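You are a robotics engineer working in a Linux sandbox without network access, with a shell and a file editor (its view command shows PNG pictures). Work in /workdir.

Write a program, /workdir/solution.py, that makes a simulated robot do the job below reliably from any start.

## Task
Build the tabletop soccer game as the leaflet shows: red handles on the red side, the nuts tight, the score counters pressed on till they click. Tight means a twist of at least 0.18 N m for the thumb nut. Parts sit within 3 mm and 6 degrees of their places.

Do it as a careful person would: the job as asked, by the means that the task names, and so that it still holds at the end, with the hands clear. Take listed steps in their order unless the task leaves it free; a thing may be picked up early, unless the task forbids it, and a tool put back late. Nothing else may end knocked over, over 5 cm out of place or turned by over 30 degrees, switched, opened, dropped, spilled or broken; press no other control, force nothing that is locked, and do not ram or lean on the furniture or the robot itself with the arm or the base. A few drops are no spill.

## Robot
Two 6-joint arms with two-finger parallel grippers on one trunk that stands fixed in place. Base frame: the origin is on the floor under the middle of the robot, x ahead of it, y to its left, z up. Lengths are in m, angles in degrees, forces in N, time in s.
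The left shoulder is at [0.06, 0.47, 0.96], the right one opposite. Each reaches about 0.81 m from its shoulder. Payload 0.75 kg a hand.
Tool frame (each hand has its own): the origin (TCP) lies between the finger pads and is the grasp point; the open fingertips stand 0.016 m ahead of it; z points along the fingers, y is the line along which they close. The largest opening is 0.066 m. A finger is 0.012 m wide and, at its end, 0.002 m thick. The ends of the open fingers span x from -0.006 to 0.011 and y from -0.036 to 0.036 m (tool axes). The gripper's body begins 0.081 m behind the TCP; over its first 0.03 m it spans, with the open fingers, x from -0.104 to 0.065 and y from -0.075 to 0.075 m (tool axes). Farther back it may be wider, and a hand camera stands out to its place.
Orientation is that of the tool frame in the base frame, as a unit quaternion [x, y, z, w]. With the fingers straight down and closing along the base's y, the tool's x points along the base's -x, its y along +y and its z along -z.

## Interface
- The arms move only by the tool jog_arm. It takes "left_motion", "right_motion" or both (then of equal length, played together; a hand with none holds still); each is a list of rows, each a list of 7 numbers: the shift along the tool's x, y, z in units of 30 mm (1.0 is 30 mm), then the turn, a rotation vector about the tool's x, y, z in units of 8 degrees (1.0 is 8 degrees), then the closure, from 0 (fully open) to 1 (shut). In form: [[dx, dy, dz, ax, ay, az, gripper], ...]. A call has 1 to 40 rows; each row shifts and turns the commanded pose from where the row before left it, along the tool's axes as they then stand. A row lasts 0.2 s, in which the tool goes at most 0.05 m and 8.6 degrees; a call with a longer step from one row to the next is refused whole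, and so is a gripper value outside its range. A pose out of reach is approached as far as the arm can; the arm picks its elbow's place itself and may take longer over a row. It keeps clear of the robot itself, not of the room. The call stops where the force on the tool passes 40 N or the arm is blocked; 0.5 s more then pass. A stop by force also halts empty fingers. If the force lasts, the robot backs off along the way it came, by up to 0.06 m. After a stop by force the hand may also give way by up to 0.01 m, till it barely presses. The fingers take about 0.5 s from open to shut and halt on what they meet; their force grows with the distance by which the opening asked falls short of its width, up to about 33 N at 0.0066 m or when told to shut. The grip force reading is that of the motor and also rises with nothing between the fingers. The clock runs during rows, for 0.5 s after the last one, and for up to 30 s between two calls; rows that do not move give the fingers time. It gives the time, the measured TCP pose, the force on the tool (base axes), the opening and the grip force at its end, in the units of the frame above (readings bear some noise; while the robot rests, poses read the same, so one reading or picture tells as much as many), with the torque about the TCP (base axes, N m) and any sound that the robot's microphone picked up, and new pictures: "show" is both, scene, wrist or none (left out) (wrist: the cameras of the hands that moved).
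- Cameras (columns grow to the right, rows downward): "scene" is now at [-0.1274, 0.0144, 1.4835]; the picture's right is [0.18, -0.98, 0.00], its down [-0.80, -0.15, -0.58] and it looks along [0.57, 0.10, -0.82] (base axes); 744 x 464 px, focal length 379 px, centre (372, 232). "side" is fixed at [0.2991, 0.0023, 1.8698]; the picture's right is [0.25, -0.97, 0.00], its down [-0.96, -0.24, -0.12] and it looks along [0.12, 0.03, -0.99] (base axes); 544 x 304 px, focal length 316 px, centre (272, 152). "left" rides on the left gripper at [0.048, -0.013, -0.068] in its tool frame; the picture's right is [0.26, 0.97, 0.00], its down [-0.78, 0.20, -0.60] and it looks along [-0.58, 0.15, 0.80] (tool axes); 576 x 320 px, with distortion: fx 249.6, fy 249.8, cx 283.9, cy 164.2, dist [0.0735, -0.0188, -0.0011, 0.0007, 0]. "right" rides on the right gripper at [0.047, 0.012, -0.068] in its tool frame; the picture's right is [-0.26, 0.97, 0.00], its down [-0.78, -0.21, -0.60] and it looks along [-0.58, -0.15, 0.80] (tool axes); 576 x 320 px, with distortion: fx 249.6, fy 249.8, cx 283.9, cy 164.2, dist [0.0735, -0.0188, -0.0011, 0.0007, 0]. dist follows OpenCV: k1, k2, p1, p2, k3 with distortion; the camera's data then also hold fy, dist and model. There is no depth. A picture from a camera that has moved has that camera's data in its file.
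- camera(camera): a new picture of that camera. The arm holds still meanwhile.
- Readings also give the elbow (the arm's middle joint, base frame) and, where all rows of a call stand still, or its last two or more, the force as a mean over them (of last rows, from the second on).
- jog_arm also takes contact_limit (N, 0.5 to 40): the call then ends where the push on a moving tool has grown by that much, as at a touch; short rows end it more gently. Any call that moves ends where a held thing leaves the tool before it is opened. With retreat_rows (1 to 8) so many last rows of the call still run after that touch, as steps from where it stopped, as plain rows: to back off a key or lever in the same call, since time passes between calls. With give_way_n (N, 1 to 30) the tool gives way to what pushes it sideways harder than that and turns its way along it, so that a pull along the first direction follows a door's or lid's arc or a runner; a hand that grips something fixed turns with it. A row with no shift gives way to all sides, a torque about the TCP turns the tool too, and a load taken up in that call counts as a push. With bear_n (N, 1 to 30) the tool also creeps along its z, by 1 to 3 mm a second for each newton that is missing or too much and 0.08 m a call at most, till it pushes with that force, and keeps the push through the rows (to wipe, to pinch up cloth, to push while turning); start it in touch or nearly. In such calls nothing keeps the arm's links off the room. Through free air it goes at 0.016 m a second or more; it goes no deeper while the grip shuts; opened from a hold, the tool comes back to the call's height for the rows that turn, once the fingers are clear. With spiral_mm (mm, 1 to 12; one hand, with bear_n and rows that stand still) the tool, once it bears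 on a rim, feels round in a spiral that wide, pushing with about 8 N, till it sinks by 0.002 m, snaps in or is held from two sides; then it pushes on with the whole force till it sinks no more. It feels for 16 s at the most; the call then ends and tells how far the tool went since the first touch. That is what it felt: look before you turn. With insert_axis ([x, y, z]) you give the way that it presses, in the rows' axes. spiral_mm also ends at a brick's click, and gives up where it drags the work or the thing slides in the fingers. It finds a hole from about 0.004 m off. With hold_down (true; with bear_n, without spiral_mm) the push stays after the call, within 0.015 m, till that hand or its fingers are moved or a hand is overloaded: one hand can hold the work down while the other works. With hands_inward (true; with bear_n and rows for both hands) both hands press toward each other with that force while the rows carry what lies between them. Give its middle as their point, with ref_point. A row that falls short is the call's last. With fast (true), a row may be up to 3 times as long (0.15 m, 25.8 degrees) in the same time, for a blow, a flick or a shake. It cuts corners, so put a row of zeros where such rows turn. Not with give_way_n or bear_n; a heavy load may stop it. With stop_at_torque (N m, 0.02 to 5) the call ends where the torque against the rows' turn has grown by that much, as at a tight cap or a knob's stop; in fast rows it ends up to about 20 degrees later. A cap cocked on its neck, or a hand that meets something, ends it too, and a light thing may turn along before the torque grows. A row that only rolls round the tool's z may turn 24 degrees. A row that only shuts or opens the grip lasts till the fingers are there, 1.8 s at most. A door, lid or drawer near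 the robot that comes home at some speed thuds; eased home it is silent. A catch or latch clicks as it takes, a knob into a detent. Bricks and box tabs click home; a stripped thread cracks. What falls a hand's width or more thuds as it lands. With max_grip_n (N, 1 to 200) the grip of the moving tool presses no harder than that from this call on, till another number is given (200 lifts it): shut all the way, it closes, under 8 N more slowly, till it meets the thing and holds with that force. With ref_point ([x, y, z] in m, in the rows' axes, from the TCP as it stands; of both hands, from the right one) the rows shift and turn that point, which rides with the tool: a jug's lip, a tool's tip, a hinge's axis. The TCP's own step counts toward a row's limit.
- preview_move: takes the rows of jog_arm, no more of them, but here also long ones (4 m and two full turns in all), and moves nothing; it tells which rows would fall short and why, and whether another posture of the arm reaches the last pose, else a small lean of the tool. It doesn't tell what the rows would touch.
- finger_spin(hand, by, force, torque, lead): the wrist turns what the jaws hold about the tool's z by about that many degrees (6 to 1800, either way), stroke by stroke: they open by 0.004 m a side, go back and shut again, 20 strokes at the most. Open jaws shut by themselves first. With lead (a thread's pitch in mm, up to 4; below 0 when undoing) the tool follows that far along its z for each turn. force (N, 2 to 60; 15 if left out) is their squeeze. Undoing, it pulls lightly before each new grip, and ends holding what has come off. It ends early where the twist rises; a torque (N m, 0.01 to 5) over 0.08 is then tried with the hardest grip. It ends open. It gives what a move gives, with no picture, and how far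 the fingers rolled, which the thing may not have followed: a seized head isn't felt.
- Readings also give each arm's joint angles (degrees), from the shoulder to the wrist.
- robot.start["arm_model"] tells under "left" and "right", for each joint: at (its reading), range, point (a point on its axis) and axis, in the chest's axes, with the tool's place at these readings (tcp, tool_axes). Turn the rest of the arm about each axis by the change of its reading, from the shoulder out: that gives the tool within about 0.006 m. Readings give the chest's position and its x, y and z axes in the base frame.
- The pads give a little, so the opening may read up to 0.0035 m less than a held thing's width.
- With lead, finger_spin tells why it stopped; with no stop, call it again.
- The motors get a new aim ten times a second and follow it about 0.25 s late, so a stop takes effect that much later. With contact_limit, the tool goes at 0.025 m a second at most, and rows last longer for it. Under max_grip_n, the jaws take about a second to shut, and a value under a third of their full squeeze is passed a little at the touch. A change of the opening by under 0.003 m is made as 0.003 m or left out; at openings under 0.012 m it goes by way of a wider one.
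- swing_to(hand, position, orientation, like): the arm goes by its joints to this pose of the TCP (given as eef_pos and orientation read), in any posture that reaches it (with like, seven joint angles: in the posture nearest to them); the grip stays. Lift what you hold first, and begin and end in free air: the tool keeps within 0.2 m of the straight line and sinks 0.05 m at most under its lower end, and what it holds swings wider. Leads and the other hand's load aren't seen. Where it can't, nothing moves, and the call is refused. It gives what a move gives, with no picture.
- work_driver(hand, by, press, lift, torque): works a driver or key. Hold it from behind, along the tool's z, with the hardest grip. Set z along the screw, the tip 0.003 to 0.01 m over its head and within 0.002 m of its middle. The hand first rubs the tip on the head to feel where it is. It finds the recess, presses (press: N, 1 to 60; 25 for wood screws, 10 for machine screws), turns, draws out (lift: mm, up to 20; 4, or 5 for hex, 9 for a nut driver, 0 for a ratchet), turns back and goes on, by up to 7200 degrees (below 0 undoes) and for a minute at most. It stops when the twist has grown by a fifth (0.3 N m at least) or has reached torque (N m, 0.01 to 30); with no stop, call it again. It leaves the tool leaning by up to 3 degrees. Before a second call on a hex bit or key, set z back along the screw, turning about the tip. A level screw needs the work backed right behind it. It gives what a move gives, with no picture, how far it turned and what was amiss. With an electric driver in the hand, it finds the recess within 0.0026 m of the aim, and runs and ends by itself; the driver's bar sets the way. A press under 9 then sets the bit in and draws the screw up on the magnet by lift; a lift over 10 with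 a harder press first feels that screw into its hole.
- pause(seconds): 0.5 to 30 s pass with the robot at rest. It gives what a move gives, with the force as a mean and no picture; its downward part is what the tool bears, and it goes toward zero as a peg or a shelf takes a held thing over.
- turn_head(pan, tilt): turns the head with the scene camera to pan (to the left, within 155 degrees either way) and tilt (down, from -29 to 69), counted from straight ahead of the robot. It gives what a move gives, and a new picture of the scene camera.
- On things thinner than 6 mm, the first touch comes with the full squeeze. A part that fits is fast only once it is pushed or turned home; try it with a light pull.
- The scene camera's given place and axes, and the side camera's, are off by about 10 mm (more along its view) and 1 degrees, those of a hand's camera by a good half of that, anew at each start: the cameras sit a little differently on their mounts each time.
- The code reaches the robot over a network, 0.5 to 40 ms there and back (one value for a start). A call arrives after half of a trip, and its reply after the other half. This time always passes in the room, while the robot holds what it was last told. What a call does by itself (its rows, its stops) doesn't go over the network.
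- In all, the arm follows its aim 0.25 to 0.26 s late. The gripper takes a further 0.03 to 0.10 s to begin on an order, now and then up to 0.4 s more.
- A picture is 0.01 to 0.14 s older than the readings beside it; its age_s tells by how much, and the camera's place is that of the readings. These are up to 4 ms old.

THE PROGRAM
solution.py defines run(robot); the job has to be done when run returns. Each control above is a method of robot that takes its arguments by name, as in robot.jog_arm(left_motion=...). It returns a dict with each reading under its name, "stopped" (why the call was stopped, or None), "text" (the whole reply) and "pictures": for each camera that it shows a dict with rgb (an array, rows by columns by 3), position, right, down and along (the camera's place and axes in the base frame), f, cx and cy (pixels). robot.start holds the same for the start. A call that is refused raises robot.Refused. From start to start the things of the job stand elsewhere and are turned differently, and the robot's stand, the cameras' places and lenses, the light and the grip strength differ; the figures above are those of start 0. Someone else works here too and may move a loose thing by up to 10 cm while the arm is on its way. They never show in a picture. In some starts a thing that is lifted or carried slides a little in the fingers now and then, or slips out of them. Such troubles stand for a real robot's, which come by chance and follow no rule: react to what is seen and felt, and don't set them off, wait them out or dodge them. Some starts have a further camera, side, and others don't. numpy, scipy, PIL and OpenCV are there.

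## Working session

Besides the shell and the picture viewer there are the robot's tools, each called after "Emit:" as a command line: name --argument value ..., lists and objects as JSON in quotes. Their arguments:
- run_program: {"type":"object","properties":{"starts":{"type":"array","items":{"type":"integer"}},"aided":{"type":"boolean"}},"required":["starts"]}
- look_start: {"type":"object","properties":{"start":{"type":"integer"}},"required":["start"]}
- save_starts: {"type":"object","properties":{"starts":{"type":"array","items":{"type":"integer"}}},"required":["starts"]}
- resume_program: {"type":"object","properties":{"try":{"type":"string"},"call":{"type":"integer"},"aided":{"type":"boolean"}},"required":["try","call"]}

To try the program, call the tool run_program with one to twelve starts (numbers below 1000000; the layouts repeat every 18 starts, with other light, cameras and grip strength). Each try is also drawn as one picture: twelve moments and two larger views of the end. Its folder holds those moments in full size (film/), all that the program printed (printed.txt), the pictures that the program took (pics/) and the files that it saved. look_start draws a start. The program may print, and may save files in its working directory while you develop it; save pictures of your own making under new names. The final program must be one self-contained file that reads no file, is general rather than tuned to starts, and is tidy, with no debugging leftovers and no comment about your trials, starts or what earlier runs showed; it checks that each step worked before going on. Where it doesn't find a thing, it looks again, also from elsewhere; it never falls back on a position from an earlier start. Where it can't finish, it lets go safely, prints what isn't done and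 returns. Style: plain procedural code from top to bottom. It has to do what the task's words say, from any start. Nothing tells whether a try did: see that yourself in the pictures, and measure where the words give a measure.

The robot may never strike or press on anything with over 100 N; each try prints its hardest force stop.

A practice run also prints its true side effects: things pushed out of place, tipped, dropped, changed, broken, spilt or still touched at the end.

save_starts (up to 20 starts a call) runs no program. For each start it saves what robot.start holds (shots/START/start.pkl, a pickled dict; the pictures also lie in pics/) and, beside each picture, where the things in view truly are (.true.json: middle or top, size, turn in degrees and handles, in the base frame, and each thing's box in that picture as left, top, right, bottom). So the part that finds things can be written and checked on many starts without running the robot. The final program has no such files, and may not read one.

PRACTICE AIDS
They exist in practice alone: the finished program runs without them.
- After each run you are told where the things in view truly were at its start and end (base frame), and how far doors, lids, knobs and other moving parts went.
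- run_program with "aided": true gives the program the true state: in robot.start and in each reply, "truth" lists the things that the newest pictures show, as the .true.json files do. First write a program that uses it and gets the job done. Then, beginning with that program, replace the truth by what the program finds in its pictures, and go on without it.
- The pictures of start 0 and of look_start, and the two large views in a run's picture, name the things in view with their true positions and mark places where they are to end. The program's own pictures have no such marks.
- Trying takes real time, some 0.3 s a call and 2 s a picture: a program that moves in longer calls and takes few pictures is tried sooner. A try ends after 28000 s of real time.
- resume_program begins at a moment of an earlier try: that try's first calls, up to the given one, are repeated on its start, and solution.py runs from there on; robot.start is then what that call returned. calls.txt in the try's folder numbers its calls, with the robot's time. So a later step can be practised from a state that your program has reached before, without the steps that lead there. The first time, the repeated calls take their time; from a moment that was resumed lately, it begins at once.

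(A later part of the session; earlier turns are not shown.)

```bash
cd /workdir && cat src/c_vision.py src/d_parts.py
```

```text
# ---------------------------------------------------------------- pictures

def view_of(picture):
    """A picture without distortion, with its camera's matrix K and given pose T."""
    K = np.array([[picture["f"], 0, picture["cx"]], [0, picture.get("fy", picture["f"]), picture["cy"]], [0, 0, 1.0]])
    rgb = picture["rgb"].astype(np.float32)
    hidden = np.zeros(rgb.shape[:2], bool)
    if "dist" in picture:
        u, v = cv2.initUndistortRectifyMap(K, np.array(picture["dist"]), None, K, rgb.shape[1::-1], cv2.CV_32F)
        rgb = cv2.remap(rgb, u, v, cv2.INTER_CUBIC, borderMode=cv2.BORDER_REPLICATE).clip(0, 255)
        hidden = (u < 2) | (v < 2) | (u > rgb.shape[1] - 3) | (v > rgb.shape[0] - 3)
    hidden[:2] = hidden[-2:] = hidden[:, :2] = hidden[:, -2:] = True
    left, _, right = np.linalg.svd(np.c_[picture["right"], picture["down"], picture["along"]])
    return dict(K=K, rgb=rgb, hidden=hidden, T=pose(picture["position"], left @ right), white=np.ones(3), layers={})


def project(view, points):
    """Pixels of points in the camera's frame."""
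    K = view["K"]
    return points[..., :2] / np.maximum(points[..., 2:], 1e-3) * K[[0, 1], [0, 1]] + K[:2, 2]


def rays_of(view, pixels):
    K, pixels = view["K"], np.asarray(pixels, float)
    return np.concatenate([(pixels - K[:2, 2]) / K[[0, 1], [0, 1]], np.ones(pixels.shape[:-1] + (1,))], -1)


def on_plane(view, pixels, z):
    """Where the pixels' rays meet the level plane at height z."""
    d = rays_of(view, pixels) @ view["T"][:3, :3].T
    return view["T"][:3, 3] + d * (z - view["T"][2, 3]) / np.minimum(d[..., 2:], -1e-3)


def at_pixels(image, pixels, *layer):
    u = np.clip(pixels[..., 0] + 0.5, 0, image.shape[-1] - 1).astype(int)
    v = np.clip(pixels[..., 1] + 0.5, 0, image.shape[-2] - 1).astype(int)
    return image[layer + (v, u)]


def between_pixels(image, pixels):
    pixels = pixels.astype(np.float32)
    return cv2.remap(image, pixels[..., 0], pixels[..., 1], cv2.INTER_LINEAR, borderMode=cv2.BORDER_REPLICATE)


def white_of(views):
    """A camera's colour cast, from the grey table top."""
    greys = [np.ones((20, 3))]
    for view in views:
        rgb = cv2.blur(view["rgb"], (5, 5))[::4, ::4]
        spots = on_plane(view, np.mgrid[:view["rgb"].shape[0]:4, :view["rgb"].shape[1]:4][::-1].transpose(1, 2, 0), TABLE)
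        top = rgb.max(2)
        grey = (top > 70) & (top < 245) & (rgb.min(2) > 0.72 * top) & ~view["hidden"][::4, ::4]
        grey &= (np.abs(spots[..., 0] - 0.55) < 0.25) & (np.abs(spots[..., 1]) < 0.6)
        greys.append(rgb[grey] / rgb[grey].mean(1, keepdims=True))
    return np.median(np.vstack(greys), 0)


def colour_maps(view):
    """For each of COLOURS, how much each pixel looks like it (0 to 1)."""
    rgb = cv2.GaussianBlur(view["rgb"], (0, 0), 0.6) / view["white"].astype(np.float32) / 255 + 0.01
    hue, sat, value = cv2.split(cv2.cvtColor(rgb, cv2.COLOR_RGB2HSV))
    hue = (hue + 60) % 360 - 60

    def band(a, b, c, d):
        return ramp(hue, a, b) * ramp(hue, d, c) * ramp(value, 0.06, 0.14)

    return [band(-30, -15, 8, 15) * ramp(sat, 0.35, 0.55),
            band(185, 200, 235, 255) * ramp(sat, 0.25, 0.42),
            band(35, 41, 60, 70) * ramp(sat, 0.52, 0.66),
            band(65, 85, 150, 170) * ramp(sat, 0.2, 0.38),
            band(8, 14, 27, 33) * ramp(sat, 0.4, 0.55),
            band(22, 29, 46, 56) * ramp(sat, 0.2, 0.32) * ramp(sat, 0.7, 0.58),
            band(15, 28, 60, 75) * ramp(sat, 0.04, 0.1) * ramp(sat, 0.38, 0.26) * ramp(value, 0.22, 0.38),
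            ramp(value, 0.42, 0.22) * ramp(sat * value, 0.11, 0.05),
            np.zeros_like(hue)]


def layers(view, blur):
    """The colour maps and the edge strength in eight directions (0 to 255), smeared over about `blur` pixels."""
    if 0 not in view["layers"]:
        smooth = cv2.GaussianBlur(np.sqrt(view["rgb"] + 10), (0, 0), 0.7)
        gx, gy = cv2.Sobel(smooth, -1, 1, 0) / 8, cv2.Sobel(smooth, -1, 0, 1) / 8
        xx, yy, xy = (gx * gx).sum(2), (gy * gy).sum(2), (gx * gy).sum(2)
        strength = ramp(np.sqrt(xx + yy), 0.12, 0.6)
        angle = np.arctan2(2 * xy, xx - yy) / 2
        maps = colour_maps(view) + [strength * np.cos(angle - k * np.pi / 8) ** 8 for k in range(8)]
        view["layers"][0] = [(255 * layer).astype(np.uint8) for layer in maps]
    if blur not in view["layers"]:
        shown = ~view["hidden"]
        gains = [1] * len(COLOURS) + [0.75 + 0.5 * blur] * 8
        view["layers"][blur] = np.array([cv2.convertScaleAbs(cv2.GaussianBlur(layer * shown, (0, 0), blur), alpha=gain) * shown
                                         for layer, gain in zip(view["layers"][0], gains)])
    return view["layers"][blur]


def shade(view, mask, points, value):
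    """Paints the convex shape of points (camera frame) into a mask."""
    if points[:, 2].min() > 0.01:
        cv2.fillConvexPoly(mask, cv2.convexHull(np.rint(project(view, points)).astype(np.int32)), value)


def in_sight(view, points, blockers):
    """Which points (camera frame) lie in the open picture and behind none of the blockers (solid, pose in the camera)."""
    clear = (points[:, 2] > 0.02) & ~at_pixels(view["hidden"], project(view, points))
    for model, C in blockers:
        if clear.any():
            clear[clear] = cast(model, C, points[clear] / points[clear, 2:])[0] > points[clear, 2] - 1.5 * MM
    return clear


def outline(view, model, C, blockers=(), most=500):
    """The solid's visible edge points: places (its own frame), normals in the picture, and the colours on both sides."""
    sight = model["p"] - inverse(C)[:3, 3]
    front1, front2 = (model["n1"] * sight).sum(1) < 0, (model["n2"] * sight).sum(1) < 0
    crease = (model["n1"] * model["n2"]).sum(1) < 0.75
    chosen = np.flatnonzero((front1 != front2) | (front1 & crease))
    chosen = chosen[in_sight(view, apply(C, model["p"][chosen]), ())]
    if len(chosen) > 2 * most:
        chosen = chosen[np.linspace(0, len(chosen) - 1, 2 * most).astype(int)]
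    points = apply(C, model["p"][chosen])
    pixels = project(view, points)
    along = project(view, points + model["tangent"][chosen] @ C[:3, :3].T * 1e-4) - pixels
    normals = np.c_[-along[:, 1], along[:, 0]] / (length(along)[:, None] + 1e-12)
    depth1, colour1, face1 = cast(model, C, rays_of(view, pixels - 0.25 * normals))
    depth2, colour2, face2 = cast(model, C, rays_of(view, pixels + 0.25 * normals))
    real = np.abs(np.minimum(depth1, depth2) - points[:, 2]) < MM + 0.006 * points[:, 2]
    real &= (colour1 != colour2) | ((face1 * face2).sum(1) < 0.75)
    real[real] = in_sight(view, points[real], blockers)
    return model["p"][chosen[real]], normals[real], colour1[real], colour2[real]


def template(view, model, C, blockers=(), most=150):
    """Points of the solid (its own frame) with the layer that each should show, and weights."""
    places, normals, colour1, colour2 = outline(view, model, C, blockers, most)
    if len(places) < 8:
        return None
    points = apply(C, places)
    pixels = project(view, points)
    low, high = pixels.min(0), pixels.max(0)
    spots = rays_of(view, low + (high - low) * (np.arange(2 * most)[:, None] * [0.7548777, 0.5698403] % 1))
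    depth, colour, _ = cast(model, C, spots)
    inner = (colour >= 0) & (colour != COLOURS.index("other"))
    spots, colour = spots[inner] * depth[inner, None], colour[inner]
    inner = in_sight(view, spots, blockers)
    spots, colour = spots[inner], colour[inner]
    border = colour1 != colour2
    direction = np.round(np.arctan2(normals[:, 1], normals[:, 0]) / (np.pi / 8)).astype(int) % 8
    edge_weight = np.where(border, 1, 0.4)
    parts = [(points, len(COLOURS) + direction, 0.5 * edge_weight / edge_weight.sum()),
             (spots, colour, np.full(len(spots), 0.3 / max(len(spots), 1)))]
    share = 0.2 / max(((colour1 >= 0) & border).sum() + ((colour2 >= 0) & border).sum(), 1)
    for own, side in ((colour1, -1), (colour2, 1)):
        k = border & (own >= 0)
        for sign in (1, -1):
            beside = rays_of(view, pixels[k] + 1.5 * side * sign * normals[k]) * points[k, 2:]
            parts.append((beside, own[k], np.full(k.sum(), sign * share)))
    points, layer, weight = (np.concatenate(column) for column in zip(*parts))
    return apply(inverse(C), points), layer, weight


def rating(view, pattern, poses, blur):
    """How well the template fits at each pose (in the camera): about 0.8 for a clean match, 0.2 for none."""
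    places, layer, weight = pattern
    stack = layers(view, blur)
    _, rows, columns = stack.shape
    lenses = ((view["K"] + [[0, 0, 0.5], [0, 0, 0.5], [0, 0, 0]]) @ poses[:, :3]).astype(np.float32)
    points = np.vstack([places.T, np.ones(len(places))]).astype(np.float32)
    fits = []
    for part in np.array_split(lenses, len(lenses) // 200 + 1):
        depth = np.maximum(part[:, 2] @ points, 1e-3)
        u = (part[:, 0] @ points / depth).clip(0, columns - 1).astype(np.int32)
        v = (part[:, 1] @ points / depth).clip(0, rows - 1).astype(np.int32)
        fits.append(stack.take(v * columns + u + (layer * rows * columns).astype(np.int32)) @ weight.astype(np.float32))
    return np.concatenate(fits) / 255


def search(view, model, T, spread, blockers=(), tries=500, rounds=2):
    """The best matching pose near T; the matrix `spread` turns unit noise into nudges."""
    eye = inverse(view["T"])
    blockers = [(m, eye @ B) for m, B in blockers]
    random = np.random.default_rng(0)
    middle, cover, best = np.zeros(6), np.eye(6), 0.0
    scale = view["K"][0, 0] * MM / max((eye @ T)[2, 3], 0.05)
    blurs = [b for b in (8, 4, 2) if b <= 0.6 * scale * spread[0, 0]] + [1]
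    for blur in blurs:
        pattern = template(view, model, eye @ nudged(T, spread @ middle), blockers)
        if pattern is None:
            return T, 0.0
        for _ in range(rounds):
            x = middle + random.standard_normal((tries, 6)) @ np.linalg.cholesky(cover).T
            x[0] = middle
            fit = rating(view, pattern, eye @ nudged(T, x @ spread.T), blur)
            top = np.argsort(0.002 * (x * x).sum(1) - fit)[:tries // 20]
            middle, best = x[top[0]], fit[top[0]]
            cover = 1.3 * (x[top] - middle).T @ (x[top] - middle) / len(top) + 0.1 * cover
    return nudged(T, spread @ middle), best


def nearest_edges(view, pixels, normals, colour1, colour2, reach):
    """How far along its normal the picture's edge lies from each pixel, and how clear it is."""
    steps = np.arange(-reach - 1.5, reach + 1.51, 0.5)
    lines = pixels[:, None] + steps[:, None] * normals[:, None]
    sideways = np.c_[normals[:, 1], -normals[:, 0]][:, None]
    profile = sum(between_pixels(view["rgb"], lines + k * sideways) for k in (-1, 0, 1)) / 3
    change = length(profile[:, 4:] - profile[:, :-4])
    stack, steps = layers(view, 1), steps[2:-2]
    agreement = 0
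    for colour, sign in ((colour1, -1), (colour2, 1)):
        shown = at_pixels(stack, lines, colour[:, None]) / 255 * ((colour >= 0) & (colour1 != colour2))[:, None]
        agreement = agreement + sign * (shown[:, 4:] - shown[:, :-4])
    peak = (change > np.roll(change, 1, 1)) & (change >= np.roll(change, -1, 1)) & (change > 8)
    peak[:, [0, -1]] = False
    peak &= ~at_pixels(view["hidden"], lines[:, 2:-2])
    merit = peak * np.sqrt(np.minimum(change, 80)) * np.exp(1.5 * agreement - (steps / reach) ** 2)
    row, best = np.arange(len(pixels)), merit.argmax(1).clip(1, len(steps) - 2)
    a, b, c = change[row, best - 1], change[row, best], change[row, best + 1]
    offset = steps[best] + 0.25 * (a - c) / np.minimum(a - 2 * b + c, -1e-6)
    return offset, np.where(merit.max(1) > 0, np.minimum(b / 30, 1), 0)


def edge_terms(view, model, T, blockers, reach):
    """Edge offsets (pixels), their weights and how they change with a nudge of T."""
    eye = inverse(view["T"])
    places, normals, colour1, colour2 = outline(view, model, eye @ T, [(m, eye @ B) for m, B in blockers])
    if not len(places):
        return np.zeros((0, 6)), np.zeros(0), np.zeros(0)
    points = apply(eye @ T, places)
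    pixels = project(view, points)
    offset, weight = nearest_edges(view, pixels, normals, colour1, colour2, reach)
    pull = np.c_[normals, -(normals * points[:, :2]).sum(1) / points[:, 2]] * view["K"][0, 0] / points[:, 2:]
    pull = pull @ eye[:3, :3]
    _, cell, crowd = np.unique((pixels // 6) @ [1, 4096], return_inverse=True, return_counts=True)
    weight = weight * np.where(colour1 == colour2, 0.5, 1) / crowd[cell]
    return np.c_[pull * MM, np.cross(places @ T[:3, :3].T, pull) * DEG], offset, weight


def refine(views, model, T, spread, blockers=(), expected=None, reaches=(3, 2, 1.5, 1.5)):
    """Fits the solid's edges to the pictures. Gives the pose, the share of edges met and the pose's information matrix."""
    expected = T if expected is None else expected
    prior = np.linalg.inv(spread @ spread.T)
    for reach in reaches:
        J, offset, clarity = (np.concatenate(c) for c in zip(*[edge_terms(v, model, T, blockers, reach) for v in views]))
        if len(offset) < 8:
            return T, 0.0, prior
        x, back = np.zeros(6), nudge_between(T, expected)
        for width in (reach, 0.6 * reach, 0.4 * reach, 0.4 * reach):
            weight = 2 * clarity / (1 + ((offset - J @ x) / width) ** 2) ** 2
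            information = J.T @ (J * weight[:, None]) + prior
            x = np.linalg.solve(information, J.T @ (weight * offset) + prior @ back)
        met = np.mean((np.abs(offset - J @ x) < 0.8) & (clarity > 0))
        T = nudged(T, x)
    return T, met, information


# ---------------------------------------------------------------- the parts of the game (mm)

def bead(radius, half_length, axis, at):
    return lathe([(half_length * np.sin(a), radius * np.cos(a)) for a in np.array([-70, -25, 25, 70]) * DEG], axis, at, 10)


def box_solid():
    """+x is the blue end and +y the blue side."""
    pieces = [("brown", block(-167, 167, -87, 87, 0, 8)), ("green", block(-125, 125, -75, 75, 7, 8.05))]
    for s, colour in ((1, "blue"), (-1, "red")):
        pieces += [(colour, block(s * 88.7, s * 125, -35, 35, 7, 8.1)), (colour, block(-133, 133, s * 76, s * 87.1, 16, 39)),
                   ("yellow", block(-137, 137, s * 75, s * 87, 8, 50.4))]
        cuts = [-137, -95, -32, 32, 95, 137]
        for k in range(5):
            left, right = k > 0, k < 4
            a, b = cuts[k] + 4.6 * left, cuts[k + 1] - 4.6 * right
            side = [(a, 49), (a, 60.4), (a + 3 * left, 66.4), (b - 3 * right, 66.4), (b, 60.4), (b, 49)]
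            pieces.append(("yellow", prism(side, 1, s * 75, s * 87)))
        for t in (1, -1):
            pieces += [("yellow", block(s * a, s * b, t * c, t * d, 8, 66.4))
                       for a, b, c, d in ((125, 137, 41, 76), (125, 128.5, 36, 42), (133.3, 137, 36, 42))]
            pieces.append(("other", lathe([(65, 2.8), (87.5, 2.8), (88.5, 2)], at=(s * 125, t * 80.8, 0), sides=10)))
    return solid(pieces)


def goal_solid(colour):
    """Open toward -x, with a tongue on each side and two pegs on its roof."""
    pieces = [(colour, block(0, 38, -35, 35, 58, 64)), (colour, block(35, 38, -35, 35, 0, 63)),
              ("other", block(34.8, 37, -31, 31, 0.05, 58))]
    for s in (1, -1):
        pieces += [(colour, block(0, 38, s * 31, s * 35, 0, 63)), (colour, block(4, 8, s * 34, s * 40, 0, 58)),
                   (colour, lathe([(63, 2.5), (70, 2.5), (71, 1.5)], at=(21, s * 17, 0), sides=10))]
    return solid(pieces)


def rod_solid(colour, players):
    """The shaft lies along y, with the handle at -y."""
    pieces = [("black", lathe([(-109, 4), (111, 4)], 1, sides=12)),
              (colour, lathe([(-108, 9.6), (-142, 10.3), (-151, 8.8), (-154, 5.8)], 1, sides=12))]
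    pieces += [("black", lathe([(y - 4, 7), (y + 4, 7)], 1, sides=12)) for y in (-55, 55)]
    for y in players:
        pieces += [("other", bead(6, 6, 2, (0, y, 14))), (colour, block(-5.5, 5.5, y - 8, y + 8, -10, 9)),
                   ("other", block(-5.3, 5.3, y - 7.9, y + 7.9, -21, -9)), (colour, block(-2.7, 2.7, y - 4.5, y + 4.5, -34, -20)),
                   ("black", block(-4, 4, y - 6.5, y + 6.5, -42, -33))]
    return solid(pieces)


def rail_solid():
    return solid([("brown", block(-139, 139, -10, 10, 0, 12))]
                 + [("other", lathe([(-0.05, 3.9), (12.05, 3.9)], at=(x, 0, 0), sides=12)) for x in (-125, 125)])


def nut_solid():
    return solid([("black", lathe([(4, 13.5), (15, 13.5)])), ("black", lathe([(0, 8), (5, 8)], sides=12)),
                  ("other", lathe([(-0.05, 3.4), (15.05, 3.4)], sides=12))])


def counter_solid(colour):
    pieces = [("cream", block(-8, 8, -30, 30, 0, 9))] + [(colour, bead(7.3, 4.2, 1, (0, k * 9.2, 20))) for k in range(-2, 3)]
    for s in (1, -1):
        pieces += [("cream", block(-8, 8, s * 26, s * 30, 8, 28)), ("other", lathe([(-0.05, 3.6), (9.05, 3.6)], at=(0, s * 17, 0), sides=10))]
    return solid(pieces)


def board_solid():
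    return solid([("tan", block(-130, 130, -165, 165, 0, 8))] + [("tan", block(25, 125, y - 5, y + 5, 7, 16)) for y in (-75, 75)], 4)


def rack_solid():
    return solid([("tan", block(-115, 115, -150, 150, 0, 8))] + [("tan", block(-108, 108, y - 5, y + 5, 7, 64)) for y in (-71, 89)], 4)


def finger_section(z, width):
    """The corners of one finger's cross-section at this place along the tool, with the fingers `width` apart."""
    k = (16 - z) / 36
    return np.array([[x, width / MM / 2 + y, z] for x in (-2.5 - 12.4 * k, 7.5 + 7.5 * k) for y in (3.45 * k, min(1.5 + 15.8 * k, 42))])


def finger_pieces(width, back):
    return [("black", np.vstack([finger_section(16, width), finger_section(back, width)]) * [1, s, 1]) for s in (1, -1)]


def resting(model, turns):
    """The poses in which the solid, turned in these ways, lies on the plane z = 0."""
    return [shift(z=-apply(R, np.vstack(model["corners"]))[:, 2].min()) @ R for R in turns]


THINGS = {}


def add_thing(name, kind, model, colour, anchor, grain, rests, **more):
    """A thing shows `colour` at its point `anchor`, and is searched for on a grid of `grain` mm. T is its pose, once seen."""
    corners = np.vstack(model["corners"])
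    THINGS[name] = dict(name=name, kind=kind, model=model, colour=COLOURS.index(colour), anchor=np.array(anchor) * MM, grain=grain,
                        rests=rests, corners=corners, middle=(corners.min(0) + corners.max(0)) / 2, T=None, fitted=False, **more)


def list_things():
    THINGS.clear()
    level = np.eye(4)
    add_thing("box", "box", box_solid(), "green", (0, 0, 8), 12, [level])
    add_thing("board", "tray", board_solid(), "tan", (0, 0, 8), 14, [level])
    add_thing("rack", "tray", rack_solid(), "tan", (0, -110, 8), 14, [level])
    for colour in ("red", "blue"):
        model = goal_solid(colour)
        add_thing(colour + " goal", "goal", model, colour, (19, 0, 61), 6,
                  resting(model, [level, turn("y", 90), turn("y", -90), turn("x", 86), turn("x", -86)]))
    for role, players in (("striker", (-30, 30)), ("keeper", (0,))):
        for colour in ("red", "blue"):
            model = rod_solid(colour, players)
            add_thing("%s %s rod" % (colour, role), "rod", model, colour, (0, -130, 0), 6,
                      [shift(z=50 * MM)] + resting(model, [turn("x", 14), turn("y", 90), turn("y", -90)]))
    for number in (1, 2):
        model = rail_solid()
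        add_thing("rail %d" % number, "rail", model, "brown", (0, 0, 6), 6, resting(model, [level, turn("x", 90)]))
    for colour in ("red", "blue"):
        model = counter_solid(colour)
        add_thing(colour + " counter", "counter", model, colour, (0, 0, 20), 4, resting(model, [level, turn("y", 90), turn("y", 180)]))
    for number in (1, 2, 3, 4):
        model = nut_solid()
        add_thing("nut %d" % number, "nut", model, "black", (0, 0, 9), 4, resting(model, [turn("y", a) for a in (0, 42, 90, 180)]))


def middle_of(thing, T=None):
    return apply(thing["T"] if T is None else T, thing["middle"])


def others(*but):
    """The things whose places on the table are known."""
    return [thing for thing in THINGS.values() if thing["T"] is not None and not any(thing is b for b in but)]


def is_fixture(thing):
    return thing["fitted"] or thing["kind"] in ("box", "tray")


def fixtures(*but):
    return [thing for thing in others(*but) if is_fixture(thing)]


def loose(*but):
    return [thing for thing in others(*but) if not is_fixture(thing)]


def blockers(things):
    return [(thing["model"], thing["T"]) for thing in things]


def doubt(thing, T, mm):
    """A spread for the thing's pose (a matrix): shifts, and turns about its own axes, that move it by about `mm`."""
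    radii = np.array([length(np.delete(thing["corners"] - thing["middle"], k, 1)).max() for k in range(3)])
    spread = np.eye(6) * mm
    spread[3:, 3:] = T[:3, :3] * np.minimum(mm * MM / radii / DEG, 20)
    return spread


# ---------------------------------------------------------------- a map of heights over the table

CELL = 2 * MM
MAP_CORNER, MAP_SIZE = np.array([0.1, -0.8]), (400, 850)


def cells_of(points):
    index = np.rint((points[..., :2] - MAP_CORNER) / CELL).astype(int)
    return index[..., 0].clip(0, MAP_SIZE[0] - 1), index[..., 1].clip(0, MAP_SIZE[1] - 1)


def heights_of(things):
    heights = np.full(MAP_SIZE, TABLE, np.float32)
    for thing in things:
        if thing.get("mapped") is not thing["T"]:
            i, j = cells_of(apply(thing["T"], thing["corners"]))
            patch = np.s_[i.min():i.max() + 1, j.min():j.max() + 1]
            spots = MAP_CORNER + CELL * np.moveaxis(np.mgrid[patch], 0, -1)
            above = np.r_[middle_of(thing)[:2], TABLE + 20]
            rays = np.c_[(spots.reshape(-1, 2) - above[:2]) / 20, -np.ones(spots[..., 0].size)]
            depth = cast(thing["model"], shift(*-above) @ thing["T"], rays)[0]
            thing.update(mapped=thing["T"], patch=patch, top=(above[2] - depth).reshape(spots.shape[:2]))
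        heights[thing["patch"]] = np.maximum(heights[thing["patch"]], thing["top"])
    return heights


def widened(heights, mm):
    size = 2 * round(mm * MM / CELL) + 1
    return cv2.dilate(heights, cv2.getStructuringElement(cv2.MORPH_ELLIPSE, (size, size)))
```

```bash
cd /workdir && cat src/e_seeing.py src/f_moving.py probe2.py main.py dev.py mk.sh
```

```text
# ---------------------------------------------------------------- finding things

TABLE_RIM = 12 * MM
LEAST_FIT = dict(box=0.5, tray=0.45, goal=0.52, rod=0.3, rail=0.45, counter=0.33, nut=0.43)


def nearest_blur(pixels):
    return min((1, 2, 4, 8), key=lambda blur: abs(np.log(blur / pixels)))


def without_others(view, thing):
    """The view with blanks for the other loose things, and for whatever has the thing's colour on the fixed ones."""
    blank = np.zeros(view["hidden"].shape, np.uint8)
    for other in fixtures(thing) + loose(thing):
        for colour, corners in zip(other["model"]["colours"], other["model"]["corners"]):
            if other["kind"] != "tray" or thing["kind"] == "tray":
                shade(view, blank, apply(inverse(view["T"]) @ other["T"], corners), int(colour == thing["colour"] or not is_fixture(other)))
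    layers(view, 1)
    return dict(view, hidden=view["hidden"] | (blank > 0), layers={0: view["layers"][0]})


def guesses(view, thing, spots):
    """Rough poses at which the thing might rest with its anchor over one of the spots, best first."""
    eye, grain = inverse(view["T"]), thing["grain"] * MM
    hiding = [(other["model"], eye @ other["T"]) for other in fixtures(thing)]
    distance = np.median(apply(eye, spots)[:, 2])
    blur = nearest_blur(0.7 * grain * view["K"][0, 0] / distance)
    coloured = layers(view, blur)[thing["colour"]]
    if thing["kind"] == "tray":
        coloured = cv2.dilate(coloured, np.ones((6 * blur, 6 * blur)))
    found = []
    for rank, rest in enumerate(thing["rests"]):
        anchor = apply(rest, thing["anchor"])
        seeds = spots + UP * anchor[2]
        seeds = seeds[at_pixels(coloured, project(view, apply(eye, seeds))) > 64]
        seeds = seeds[in_sight(view, apply(eye, seeds + UP * 3 * MM), hiding if thing["kind"] != "tray" else ())]
        radius = length(apply(rest, thing["corners"])[:, :2] - anchor[:2]).max()
        count = int(np.ceil(30 * DEG * radius / (1.5 * grain)))
        fine_turns = (np.arange(count) - (count - 1) / 2) * 30 / count
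        regions = np.floor(seeds[:, :2] / (0.3 * distance)) @ [1, 1000]
        for region in np.unique(regions):
            group = seeds[regions == region]
            for yaw in range(0, 360, 30):
                about = turn("z", yaw) @ shift(*-anchor) @ rest
                pattern = template(view, thing["model"], eye @ pose(group.mean(0)) @ about, most=50)
                if pattern is not None:
                    poses = (pose(group)[:, None] @ turn("z", fine_turns) @ about).reshape(-1, 4, 4)
                    fit = rating(view, pattern, eye @ poses, blur)
                    found.append((fit.max(), poses[fit.argmax()], 0.03 * (rank > 0)))
    return [(T, handicap) for _, T, handicap in sorted(found, key=lambda item: item[2] - item[0])]


def find(view, thing, near=None, within=0.04):
    """The pose at which the thing fits the picture best, anywhere on the table or near a point, and how well it fits."""
    grain = thing["grain"] * MM
    if near is None:
        spots = np.mgrid[STATE["front"]:STATE["front"] + 0.5:grain, STATE["right"] + 0.03:STATE["left"] - 0.03:grain, :1].reshape(3, -1).T
    else:
        spots = np.mgrid[-within:within:grain, -within:within:grain, :1].reshape(3, -1).T + near
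    spots[:, 2] = heights_of(fixtures(thing))[cells_of(spots)]
    view = without_others(view, thing)
    tried, best = [], (None, 0.0)
    for T, handicap in guesses(view, thing, spots):
        outline_points = apply(T, thing["corners"])
        if all(np.abs(outline_points - before).max() > 2.5 * grain for before in tried):
            tried.append(outline_points)
            T, fit = search(view, thing["model"], T, doubt(thing, T, 0.7 * thing["grain"]), blockers(fixtures(thing)), tries=300)
            best = max(best, (T, fit - handicap), key=lambda item: item[1])
            if len(tried) == 8:
                break
    if thing["kind"] == "box" and best[0] is not None:
        eye, ends = inverse(view["T"]), [best[0], best[0] @ turn("z", 180)]
        best = max(ends, key=lambda T: rating(view, template(view, thing["model"], eye @ T, most=1500), (eye @ T)[None], 1)), best[1]
    return best


def find_table(view):
    """Notes the table's near and side edges, where the bright top gives way to the dark below."""
    spots = np.moveaxis(np.mgrid[0.1:0.7:2 * MM, -0.9:1.1:2 * MM, TABLE:TABLE + 1], 0, -1)[:, :, 0]
    grey = between_pixels(view["rgb"], project(view, apply(inverse(view["T"]), spots))).min(2)
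    ahead = np.median(grey[:, 275:700], 1)
    front = np.argmax((ahead[10:] - ahead[:-10])[:190]) + 5
    across = np.median(grey[front + 10:front + 110], 0)
    rise = across[10:] - across[:-10]
    STATE.update(front=spots[front, 0, 0] + TABLE_RIM, right=spots[0, np.argmax(rise[:330]) + 5, 1],
                 left=spots[0, np.argmin(rise[700:]) + 705, 1])


def scene_view():
    """A new picture of the head's camera, which stays aimed at the table."""
    view = view_of(STATE["robot"].camera(camera="scene")["pictures"]["scene"])
    view["T"] = STATE.get("head camera", view["T"])
    view["white"] = white_of([view])
    return view


def correct_head_camera(view):
    """Corrects the given pose of the head's camera by the box, whose pose the hands' cameras have measured."""
    box = THINGS["box"]
    spread = np.diag([8, 8, 8, 0.8, 0.8, 0.8])
    spread[:3, 3:] = np.cross(np.eye(3), box["T"][:3, 3] - view["T"][:3, 3]).T * 0.8 * DEG / MM
    seen, _ = find(view, box, box["T"][:3, 3], 0.07)
    seen, _ = search(view, box["model"], pose(seen[:3, 3], box["T"][:3, :3]), spread / 4)
    seen, _, _ = refine([view], box["model"], seen, spread, expected=box["T"])
    STATE["head camera"] = view["T"] = box["T"] @ inverse(seen) @ view["T"]


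def survey(view):
    """Checks in a picture of the whole table where the things are, and searches for those that have moved."""
    for thing in others():
        if not thing["fitted"]:
            spread = doubt(thing, thing["T"], 3)
            T, fit = search(without_others(view, thing), thing["model"], thing["T"], spread, blockers(fixtures(thing)), tries=200)
            if fit < LEAST_FIT[thing["kind"]] - 0.05 or length((middle_of(thing, T) - middle_of(thing))[:2]) > 0.015:
                thing["T"] = None
    for thing in THINGS.values():
        if thing["T"] is None:
            T, fit = find(view, thing)
            if fit > LEAST_FIT[thing["kind"]]:
                thing["T"] = T


# ---------------------------------------------------------------- keeping clear of things

def gripper_points():
    """Points on the shut fingers (with the side that each opens to) and on the gripper's body."""
    sections = [finger_section(z, 0) for z in (16, 12, 7, 1, -6, -14, -23, -33, -45, -58, -70)]
    finger = np.vstack(sections + [(s[[0, 1]] + s[[2, 3]]) / 2 for s in sections[3:]])
    plate = [(x, y, z) for x in (-40, -20, 0, 20, 40) for y in range(-75, 76, 25) for z in (-81, -111) if z == -81 or abs(x) == 40]
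    motor = [(x, y, z) for x in (-104, -82, -60) for y in (-25, 0, 25) for z in (-83, -115, -145)]
    camera = [(x, y, z) for x in (32, 48, 65) for y in (-30, -10, 10, 30) for z in (-60, -85)]
    wrist = lathe([(-140, 45), (-175, 45), (-210, 45), (-245, 45)], sides=8)
    return (np.vstack([finger, finger * [1, -1, 1]]) * MM, np.repeat([[0, 1, 0], [0, -1, 0]], len(finger), 0),
            np.vstack([plate, motor, camera, wrist]) * MM)


FINGER_POINTS, FINGER_SIDES, BODY_POINTS = gripper_points()


def obstacles(*but):
    """Height maps with three widths of margin. The widest also shuts off the back of the table, where the leaflet stands."""
    heights = heights_of(others(*but))
    wide = widened(heights, 12)
    wide[cells_of(np.array([STATE["front"] + 0.44, 0]))[0]:] = TABLE + 0.32
    return widened(heights, 2), widened(heights, 6), wide


def gap(heights, tools, points):
    """How high the lowest of the points stays over the map, for each tool pose."""
    gaps = [np.zeros(0)]
    for part in np.array_split(tools, len(tools) // 400 + 1):
        spots = apply(part, points)
        gaps.append((spots[..., 2] - heights[cells_of(spots)]).min(-1))
    return np.concatenate(gaps)


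def fingers_at(width):
    return FINGER_POINTS + FINGER_SIDES * width / 2


def held_pose(hand):
    return tool_pose(hand) @ ARMS[hand]["grip"]


def raised(T, height):
    return shift(z=height) @ T


def travel(hand, T):
    """Takes the tool to T: up as far as is needed, across by the joints, and down."""
    arm, here, wide = ARMS[hand], tool_pose(hand), obstacles()[2]
    points = np.vstack([BODY_POINTS, fingers_at(opening(hand))])
    if arm["holds"] is not None:
        points = np.vstack([points, apply(arm["grip"], arm["holds"]["model"]["p"][::12])])
    routes = []
    for level in np.arange(min(here[2, 3], T[2, 3]), max(here[2, 3], T[2, 3], 1.0) + 0.01, 0.01):
        A, B = raised(here, max(level - here[2, 3], 0)), raised(T, max(level - T[2, 3], 0))
        across = sweep(hand, A, B)
        routes.append((min(gap(wide, arm_pose(hand, sweep(hand, A, B, 3)), points).min(), 0.018), -level, A, across, B))
    _, _, A, across, B = max(routes, key=lambda route: route[:2])
    follow({hand: np.vstack([joints_for(hand, line(here, A, 0.02)), across - arm["offsets"], joints_for(hand, line(B, T, 0.02))])})


def park(hand):
    """Moves the hand out of the way of the other hand and of the scene camera."""
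    spot = shift(0.3, 0.5 * SIDE[hand], 1.05) @ pointing(0, 0)
    if length(tool_pose(hand)[:3, 3] - spot[:3, 3]) > 0.03:
        travel(hand, spot)


def other_hand(hand):
    return HANDS[hand == "left"]


# ---------------------------------------------------------------- looking with the hands' cameras

def hide_fingers(view, mount, width):
    mask = np.zeros(view["hidden"].shape, np.uint8)
    for _, corners in finger_pieces(width, -50):
        shade(view, mask, apply(inverse(mount), corners * MM), 1)
    return view["hidden"] | (cv2.dilate(mask, np.ones((7, 7))) > 0)


def wrist_picture(hand):
    """A new picture of the hand's camera, with the joint readings that belong to it."""
    command({hand: [ARMS[hand]["aim"]]}, show="wrist")
    view = view_of(STATE["reply"]["pictures"][hand])
    view["joints"] = arm_joints(hand, view["T"] @ inverse(ARMS[hand]["given mount"]))
    return view


def wrist_view(hand):
    arm, view = ARMS[hand], wrist_picture(hand)
    view["tool"] = arm_pose(hand, view["joints"] + arm["offsets"])
    view.update(T=view["tool"] @ arm["mount"], white=arm["white"], hidden=hide_fingers(view, arm["mount"], opening(hand)))
    return view


def viewpoints(hand, target, points, distances, but=()):
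    """Tool poses whose camera has the target beside the fingers, with a cost that grows where the points don't show."""
    arm = ARMS[hand]
    heading, tilt, roll, distance = (g.ravel() for g in np.meshgrid(range(0, 360, 30), (0, 15, 30, 45), range(0, 360, 30), distances))
    R = pointing(heading, tilt, roll)
    ray = rays_of(arm["lens"], [arm["lens"]["K"][0, 2], 70])
    spot = apply(arm["mount"], distance[:, None] * ray / length(ray))
    tools = pose(target - (R[:, :3, :3] @ spot[..., None])[..., 0]) @ R
    cost = 2 * strain(hand, tools) + 4 * distance
    usable = np.isfinite(cost) & ((tilt > 0) | (heading == 0))
    usable[usable] = gap(obstacles()[2], tools[usable], np.vstack([BODY_POINTS, fingers_at(OPEN)])) > 0.025
    tools, cost = tools[usable], cost[usable]
    cameras = tools @ arm["mount"]
    sight = cameras[:, None, :3, 3] - points
    steps = points[:, None] + sight[:, :, None] * np.linspace(0.04, 0.6, 20)[:, None]
    unseen = (heights_of(others(*but))[cells_of(steps)] > steps[..., 2]).any(-1)
    unseen |= at_pixels(hide_fingers(arm["lens"], arm["mount"], OPEN), project(arm["lens"], apply(inverse(cameras), points)))
    slope = np.arccos(sight[..., 2].mean(1) / length(sight.mean(1))) / DEG
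    way = np.abs(arm_joints(hand, tools) - read_joints(hand)).max(1)
    return tools, cost + 5 * unseen.mean(1) + ((slope - 22) / 25) ** 2 + way / 500


def sample_points(thing):
    marks = thing["model"]["p"]
    return apply(thing["T"], marks[np.linspace(0, len(marks) - 1, 24).astype(int)])


# ---------------------------------------------------------------- calibration: joint offsets and camera mounts

def adjust(sightings, finger_poses):
    """Finds the joints' offsets, the cameras' mounts and the box's pose that agree best with what the cameras saw."""
    box, start = THINGS["box"], THINGS["box"]["T"]

    def unpack(x):
        arms = {hand: (y[:6], nudged(ARMS[hand]["given mount"], y[6:])) for hand, y in zip(HANDS, (x[:12], x[12:24]))}
        return arms, nudged(shift(*start[:2, 3], TABLE) @ turn("z", yaw_of(start)), [x[24], x[25], 0, 0, 0, x[26]])

    def misses(x):
        arms, B = unpack(x)
        return np.array([nudge_between(B, arm_pose(hand, q + arms[hand][0]) @ arms[hand][1] @ C) for hand, q, C in sightings])

    def residuals(x):
        fingers = [nudge_between(np.eye(4), unpack(x)[0][hand][1] @ C) / [0.2, 0.2, 0.5, 0.4, 0.4, 0.1] for hand, C in finger_poses.items()]
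        usual = np.tile([2] * 6 + [10] * 3 + [0.7] * 3, 2)
        return np.r_[(misses(x) / [0.7, 0.7, 0.7, 0.2, 0.2, 0.15]).ravel(), np.ravel(fingers), x[:24] / usual, x[24:] / 50]

    x = least_squares(residuals, np.zeros(27), loss="soft_l1", ftol=1e-4).x
    arms, box["T"] = unpack(x)
    for hand in HANDS:
        ARMS[hand]["offsets"], ARMS[hand]["mount"] = arms[hand]
    return length(misses(x)[:, :3])


def varied_views(hand, count=7):
    """Pictures of the box from postures that differ as much as they can."""
    box = THINGS["box"]
    tools, cost = viewpoints(hand, middle_of(box) + [0, 0.03 * SIDE[hand], 0], sample_points(box), (0.2, 0.25), [box])
    tools = tools[(cost < cost.min() + 2.5) & (tools[:, 2, 3] > TABLE + 0.15)]
    joints = arm_joints(hand, tools) / [15, 15, 25, 30, 25, 80]
    chosen = [length(joints - joints.mean(0)).argmin()]
    while len(chosen) < count:
        chosen.append(length(joints[:, None] - joints[chosen]).min(1).argmax())
    views = []
    for k in sorted(chosen, key=lambda k: joints[k, 5]):
        travel(hand, tools[k])
        views.append(wrist_picture(hand))
    park(hand)
    return views


def calibrate():
    """The readings are some degrees off. Pictures of the box and of the fingers show by how much. True if they agree."""
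    box, sightings, finger_poses = THINGS["box"], [], {}
    fingers = solid(finger_pieces(OPEN, -20), 1)
    for hand in HANDS:
        arm, views = ARMS[hand], varied_views(hand)
        blend = dict(views[0], rgb=np.mean([view["rgb"] for view in views], 0), T=arm["given mount"], layers={})
        spread = np.diag([8, 8, 8, 0.6, 0.6, 0.6])
        T = refine([blend], fingers, search(blend, fingers, np.eye(4), spread, rounds=3)[0], spread, expected=np.eye(4))[0]
        finger_poses[hand] = inverse(blend["T"]) @ T
        arm["mount"] = inverse(finger_poses[hand])
        for view in views:
            view.update(T=arm_pose(hand, view["joints"] + arm["offsets"]) @ arm["mount"], hidden=hide_fingers(view, arm["mount"], OPEN))
        arm["white"] = white_of(views)
        while views:
            view = views.pop()
            view.update(T=arm_pose(hand, view["joints"] + arm["offsets"]) @ arm["mount"], white=arm["white"])
            spread = np.diag([15, 15, 8, 2, 2, 3])
            T, fit = search(view, box["model"], box["T"], spread, rounds=3)
            T, met, _ = refine([view], box["model"], T, spread)
            if fit > 0.5 and met > 0.6:
                sightings.append((hand, view["joints"], inverse(view["T"]) @ T))
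                misses = adjust(sightings, finger_poses)
    return all(sum(miss < 2.5 for miss, sighting in zip(misses, sightings) if sighting[0] == hand) >= 5 for hand in HANDS) if sightings else False


# ======== development harness
import pickle,os,time,glob,traceback
np.set_printoptions(precision=2,suppress=True,linewidth=200)
class Spy:
    def __init__(s,robot): s.r=robot; s.start=robot.start; s.Refused=robot.Refused; s.n=0; s.truth={}
    def __getattr__(s,name):
        def f(**k):
            r=getattr(s.r,name)(**k); s.n+=1
            e=extra(r)
            if name not in('jog_arm','camera','swing_to','turn_head') or r.get('stopped') or any(w in ' '.join(e).lower() for w in ('sound','heard','click','thud','spiral','left the')) or 'bear_n' in k:
                print('   [%d %s]'%(s.n,name),r.get('stopped'),e)
            return r
        return f
def extra(r): return [l for l in r['text'].split('\n') if l and not l.startswith(('left','right','chest','head','clock','It is shown'))]
def strip(): return {n:{k:t[k] for k in t if k in('T','fitted','done','hint')} for n,t in THINGS.items()}
def checkpoint(tag):
    n=STATE['robot'].n
    pickle.dump(({h:dict(a,holds=a['holds'] and a['holds']['name']) for h,a in ARMS.items()},{k:v for k,v in STATE.items() if k not in('robot','reply')},strip(),n),open('ck_%s.pkl'%tag,'wb'))
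    print('== checkpoint',tag,'call',n,'clock',STATE['reply'].get('clock'),'cpu %.0f'%time.process_time())
def restore(robot,path):
    a,s,t,n=pickle.load(open(path,'rb')); list_things(); STATE.clear(); STATE.update(s,robot=robot,reply=robot.start); robot.n=n
    for k in t: THINGS[k].update(t[k])
    for h in a: ARMS[h]=dict(a[h],holds=a[h]['holds'] and THINGS[a[h]['holds']])
KEEP=[0]
def keep(view,tag,items=()):
    KEEP[0]+=1
    pickle.dump((dict(view,layers={},rgb=view['rgb'].astype(np.uint8)),[(t['name'],T) for t,T in items],strip()),open('view_%03d_%s.pkl'%(KEEP[0],tag.replace(' ','_')),'wb'))
def show(T): return '(%.1f %.1f %.1f yaw %.1f tilt %.1f)'%(*T[:3,3]*1000,yaw_of(T),np.degrees(np.arccos(np.clip(T[2,2],-1,1))))
def run(robot):
    robot=Spy(robot)
    wake(robot); list_things()
    STATE['front']=.4
    for h in HANDS: park(h)
    call('turn_head',pan=5,tilt=50)
    v=scene_view(); find_table(v); box=THINGS['box']; box['T'],s=find(v,box); print(show(box['T']),s)
    _a=adjust
    def adj(*a):
        m=_a(*a); STATE['m']=m; return m
    globals()['adjust']=adj
    print(calibrate(),STATE['m'],show(box['T']))
    for h in HANDS: print(ARMS[h]['offsets'],nudge_between(ARMS[h]['given mount'],ARMS[h]['mount']),ARMS[h]['white'])
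    correct_head_camera(v); find_table(v); survey(v)
    for t in THINGS.values(): print(t['name'],None if t['T'] is None else middle_of(t)*1000,end='; ')
    checkpoint('cal')
import glob,pickle,sys,time,os
from util import up,grid
for _f in sorted(glob.glob('/workdir/src/*.py')): exec(compile(open(_f).read(),_f,'exec'))
np.set_printoptions(precision=2,suppress=True,linewidth=200)
if 'TABLE' not in globals(): TABLE=.74
def loadrun(run):
    L=pickle.load(open(glob.glob(f'/workdir/runs/{run:03d}_*/log.pkl')[0],'rb'))
    return L,lambda i:view_of(L[i][4]['pictures'][L[i][1]])
def draw(v,items,k=3,flip=True,crop=None,gamma=1,blockers=()):
    im=cv2.resize((255*(v['rgb'][:,:,::-1]/255)**gamma).astype(np.uint8),None,fx=k,fy=k,interpolation=cv2.INTER_CUBIC)
    eye=inverse(v['T']); allp=[]
    for m,T in items:
        p,n,_,_=outline(v,m,eye@T,[(a,eye@b) for a,b in blockers],4000)
        uv=project(v,apply(eye@T,p)); allp.append(uv)
        for p in (uv+.5)*k-.5: cv2.circle(im,tuple(int(x*16) for x in p),10,(255,0,255),-1,cv2.LINE_AA,4)
    if crop=='auto':
        uv=np.vstack(allp); a=np.maximum(uv.min(0)-15,0).astype(int); b=(uv.max(0)+15).astype(int)
        im=im[int(a[1]*k):int(b[1]*k),int(a[0]*k):int(b[0]*k)]; crop=None
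    if flip: im=im[::-1,::-1].copy()
    if crop: im=im[int(crop[1]*k):int(crop[3]*k),int(crop[0]*k):int(crop[2]*k)].copy()
    return im.copy()
def fitto(im,w,h):
    s=min(w/im.shape[1],h/im.shape[0]); return cv2.resize(im,None,fx=s,fy=s,interpolation=cv2.INTER_AREA if s<1 else cv2.INTER_CUBIC)
def readpose(r,h): return pose(r[h+'_eef_pos'],Rotation.from_quat(r[h+'_orientation']).as_matrix())
def jointsof(r,h): return np.array(r[h+'_joint angles'])[[0,1,3,4,5,6]]*([1]*6 if h=='right' else [-1,1,1,-1,1,-1])
def wedge(w,s,back=-55):
    k=(16-back)/36
    return np.array([[-5,0,16],[5,0,16],[-5,1.53,16],[5,1.53,16]]+[[x,y,back] for x in (-5-12.4*k,5+7.5*k) for y in (3.45*k,1.53+15.77*k)])*[1,s,1]+[0,s*w*500,0]
def hidefingers(v,G,w,grow=5):
    m=np.zeros(v['hidden'].shape,np.uint8)
    for s in (1,-1):
        cv2.fillConvexPoly(m,cv2.convexHull(project(v,apply(inverse(G),wedge(w,s)*MM)).round().astype(np.int32)),1)
    v['hidden']=v['hidden']|(cv2.dilate(m,np.ones((grow,grow)))>0)
cat src/*.py probe2.py ${1:-main.py} > solution.py
```

View /workdir/start0/pics/000_scene.png

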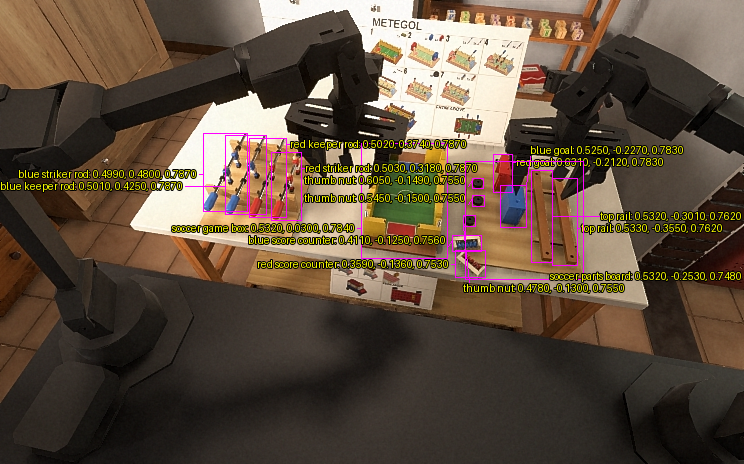

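```bash
cd /workdir && cat truth.py && python3 truth.py | cut -c1-260 | head -80; ls runs/012_start0; cat runs/012_start0/printed.txt; ls v
```

```text
import json,glob
def truth(i):
    out={}
    for f in sorted(glob.glob(f'shots/{i}/pics/*.true.json')):
        for t in json.load(open(f))['things']:
            out[(t['name'],tuple(t['centre']))]=t
    return sorted(out.values(),key=lambda t:t['name'])
if __name__=='__main__':
    import collections
    by=collections.defaultdict(list)
    for i in range(18):
        for t in truth(i):
            by[t['name']].append((i,t))
    for n,l in by.items():
        print(n,l[0][1]['size'], set(k for i,t in l for k in t)-{'name','centre','size','yaw','tilt','foot_top_z','box'})
        print('  '+' | '.join(f"{i}: {t['centre'][0]*1000:.0f},{t['centre'][1]*1000:.0f},{t['centre'][2]*1000:.0f} y{t['yaw']:.0f} t{t['tilt']}" for i,t in l))
blue goal [0.038, 0.08, 0.071] set()
  0: 525,-227,783 y-89 t0 | 1: 468,-272,783 y22 t0 | 2: 557,-154,783 y176 t0 | 3: 438,-259,783 y-99 t0 | 4: 491,-291,783 y-78 t0 | 5: 429,-174,783 y-90 t0 | 6: 411,-136,783 y-97 t0 | 7: 409,-162,783 y-56 t0 | 8: 486,-267,783 y-171 t0 | 9: 529,-174,783 y-90 t0 
blue keeper rod [0.021, 0.265, 0.062] set()
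  0: 501,425,787 y-88 t11 | 1: 453,371,787 y-86 t11 | 2: 496,449,787 y-78 t11 | 3: 504,400,787 y-83 t11 | 4: 461,399,787 y-81 t11 | 5: 400,482,787 y-88 t11 | 6: 512,548,787 y-85 t11 | 7: 452,499,787 y-104 t11 | 8: 489,387,787 y-91 t11 | 9: 551,485,787 y-81 t11
blue score counter [0.016, 0.06, 0.028] set()
  0: 411,-125,756 y127 t94 | 1: 311,-283,754 y-157 t98 | 2: 386,-262,756 y-45 t90 | 3: 340,-254,756 y135 t90 | 4: 361,-266,762 y-90 t0 | 5: 298,-140,756 y-84 t90 | 6: 317,-126,755 y161 t99 | 7: 303,-165,756 y89 t90 | 8: 397,-237,756 y80 t90 | 9: 432,-146,756 y
blue striker rod [0.021, 0.265, 0.062] set()
  0: 499,480,787 y-88 t0 | 1: 406,467,775 y96 t16 | 2: 398,567,748 y86 t87 | 3: 498,454,787 y-83 t0 | 4: 453,454,787 y-81 t0 | 5: 399,537,787 y-88 t0 | 6: 507,603,787 y-85 t0 | 7: 465,553,787 y-104 t0 | 8: 490,443,787 y-91 t0 | 9: 543,539,787 y-81 t0 | 10: 596
red goal [0.038, 0.08, 0.071] set()
  0: 631,-212,783 y84 t0 | 1: 606,-265,783 y170 t0 | 2: 646,-217,783 y-179 t0 | 3: 593,-274,783 y-90 t0 | 4: 622,-265,783 y-59 t0 | 5: 618,-179,781 y84 t8 | 6: 602,-115,783 y124 t0 | 7: 612,-167,781 y97 t8 | 8: 593,-274,783 y-90 t0 | 9: 660,-176,783 y83 t0 | 1
red keeper rod [0.021, 0.265, 0.062] set()
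  0: 502,374,787 y-88 t11 | 1: 457,320,787 y-86 t11 | 2: 507,398,787 y-78 t11 | 3: 511,349,787 y-83 t11 | 4: 469,348,787 y-81 t11 | 5: 402,430,787 y-88 t11 | 6: 516,497,787 y-85 t11 | 7: 440,449,787 y-104 t11 | 8: 488,336,787 y-91 t11 | 9: 559,434,787 y-81 t11
red score counter [0.016, 0.06, 0.028] set()
  0: 359,-136,753 y-179 t81 | 1: 333,-161,753 y90 t81 | 2: 406,-156,756 y83 t90 | 3: 363,-180,756 y113 t90 | 4: 362,-169,756 y27 t95 | 5: 402,-213,756 y66 t90 | 6: 338,-62,756 y177 t90 | 7: 285,-100,756 y-147 t90 | 8: 365,-200,762 y-90 t0 | 9: 364,-113,754 y16
red striker rod [0.021, 0.265, 0.062] set()
  0: 503,318,787 y-88 t0 | 1: 460,265,787 y-86 t0 | 2: 518,344,787 y-78 t0 | 3: 517,294,787 y-83 t0 | 4: 478,294,787 y-81 t0 | 5: 404,375,787 y-88 t0 | 6: 521,442,787 y-85 t0 | 7: 427,395,787 y-104 t0 | 8: 487,281,787 y-91 t0 | 9: 567,379,787 y-81 t0 | 10: 510
soccer game box [0.334, 0.174, 0.089] set()
  0: 532,30,784 y1 t0 | 1: 482,33,784 y-90 t0 | 2: 459,100,784 y-169 t0 | 3: 485,32,784 y-4 t0 | 4: 525,40,784 y-86 t0 | 5: 450,147,784 y-85 t0 | 6: 474,193,784 y-85 t0 | 7: 473,131,784 y-94 t0 | 8: 482,22,784 y154 t0 | 9: 515,130,784 y-96 t0 | 10: 543,33,784 
soccer parts board [0.26, 0.33, 0.016] set()
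  0: 532,-253,748 y-89 t0 | 1: 485,-300,748 y-90 t0 | 3: 485,-300,748 y-90 t0 | 4: 480,-295,748 y-90 t0 | 5: 435,-200,748 y-90 t0 | 6: 485,-150,748 y-90 t0 | 7: 435,-200,748 y-90 t0 | 8: 485,-300,748 y-90 t0 | 9: 535,-200,748 y-90 t0 | 10: 535,-300,748 y-90 t0
thumb nut [0.027, 0.027, 0.015] set()
  0: 704,-211,751 y-79 t42 | 0: 605,-149,755 y-89 t0 | 0: 545,-150,755 y-89 t0 | 0: 478,-130,755 y53 t0 | 1: 383,-281,755 y178 t0 | 1: 560,-197,755 y-90 t0 | 1: 390,-198,755 y-8 t0 | 1: 652,-117,747 y164 t0 | 2: 641,-123,755 y-101 t0 | 2: 372,-216,755 y-134 t0
top rail [0.278, 0.02, 0.012] set()
  0: 532,-301,762 y1 t0 | 0: 533,-355,762 y1 t0 | 1: 465,-353,762 y177 t0 | 1: 485,-402,762 y0 t0 | 2: 625,-295,757 y173 t5 | 2: 496,-380,757 y12 t6 | 3: 485,-348,762 y0 t0 | 3: 520,-414,762 y-170 t0 | 4: 480,-343,762 y0 t0 | 4: 479,-397,762 y0 t0 | 5: 435,-24
rod rack [0.23, 0.3, 0.064] set()
  2: 505,424,772 y-78 t0 | 12: 499,372,772 y-95 t0
calls.txt
ck_cal.pkl
film
film.png
pics
printed.txt
solution.py
(508.9 45.8 734.1 yaw 1.2 tilt 1.0) 0.7073396
True [1.27 0.56 0.65 0.12 0.41 0.28 0.44 0.2  0.64 1.03 0.51 0.58 0.44 0.48] (535.7 27.6 740.0 yaw 0.3 tilt 0.0)
[-1.47  0.6  -0.56  3.58 -1.    2.88] [ 1.9   2.83 -5.06 -0.46  0.08 -0.16] [1.13 1.01 0.87]
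[ 0.57  0.16 -0.14 -1.91 -0.87 -1.22] [-2.28  2.98  9.13 -0.14  0.09  0.09] [1.13 1.01 0.86]
box [535.69  27.61 784.25]; board [ 536.26 -255.84  742.89]; rack [513.91 399.22 770.78]; red goal [ 637.42 -215.13  776.61]; blue goal [ 530.   -232.    778.18]; red striker rod [514.77 320.92 778.87]; blue striker rod [507.85 483.06 782.61]; red keeper rod [512.77 376.82 779.05]; blue keeper rod [509.   425.84 784.67]; rail 1 [ 543.82 -364.24  750.84]; rail 2 [ 543.43 -309.95  748.73]; red counter [ 362.86 -137.84  748.49]; blue counter [ 418.16 -126.24  750.36]; nut 1 [ 483.48 -132.6   750.07]; nut 2 [ 551.44 -153.74  748.15]; nut 3 [ 611.17 -152.3   749.42]; nut 4 [392.84 -66.81 750.62]; == checkpoint cal call 39 clock 125.3 cpu 33
a0.png
a9.png
```

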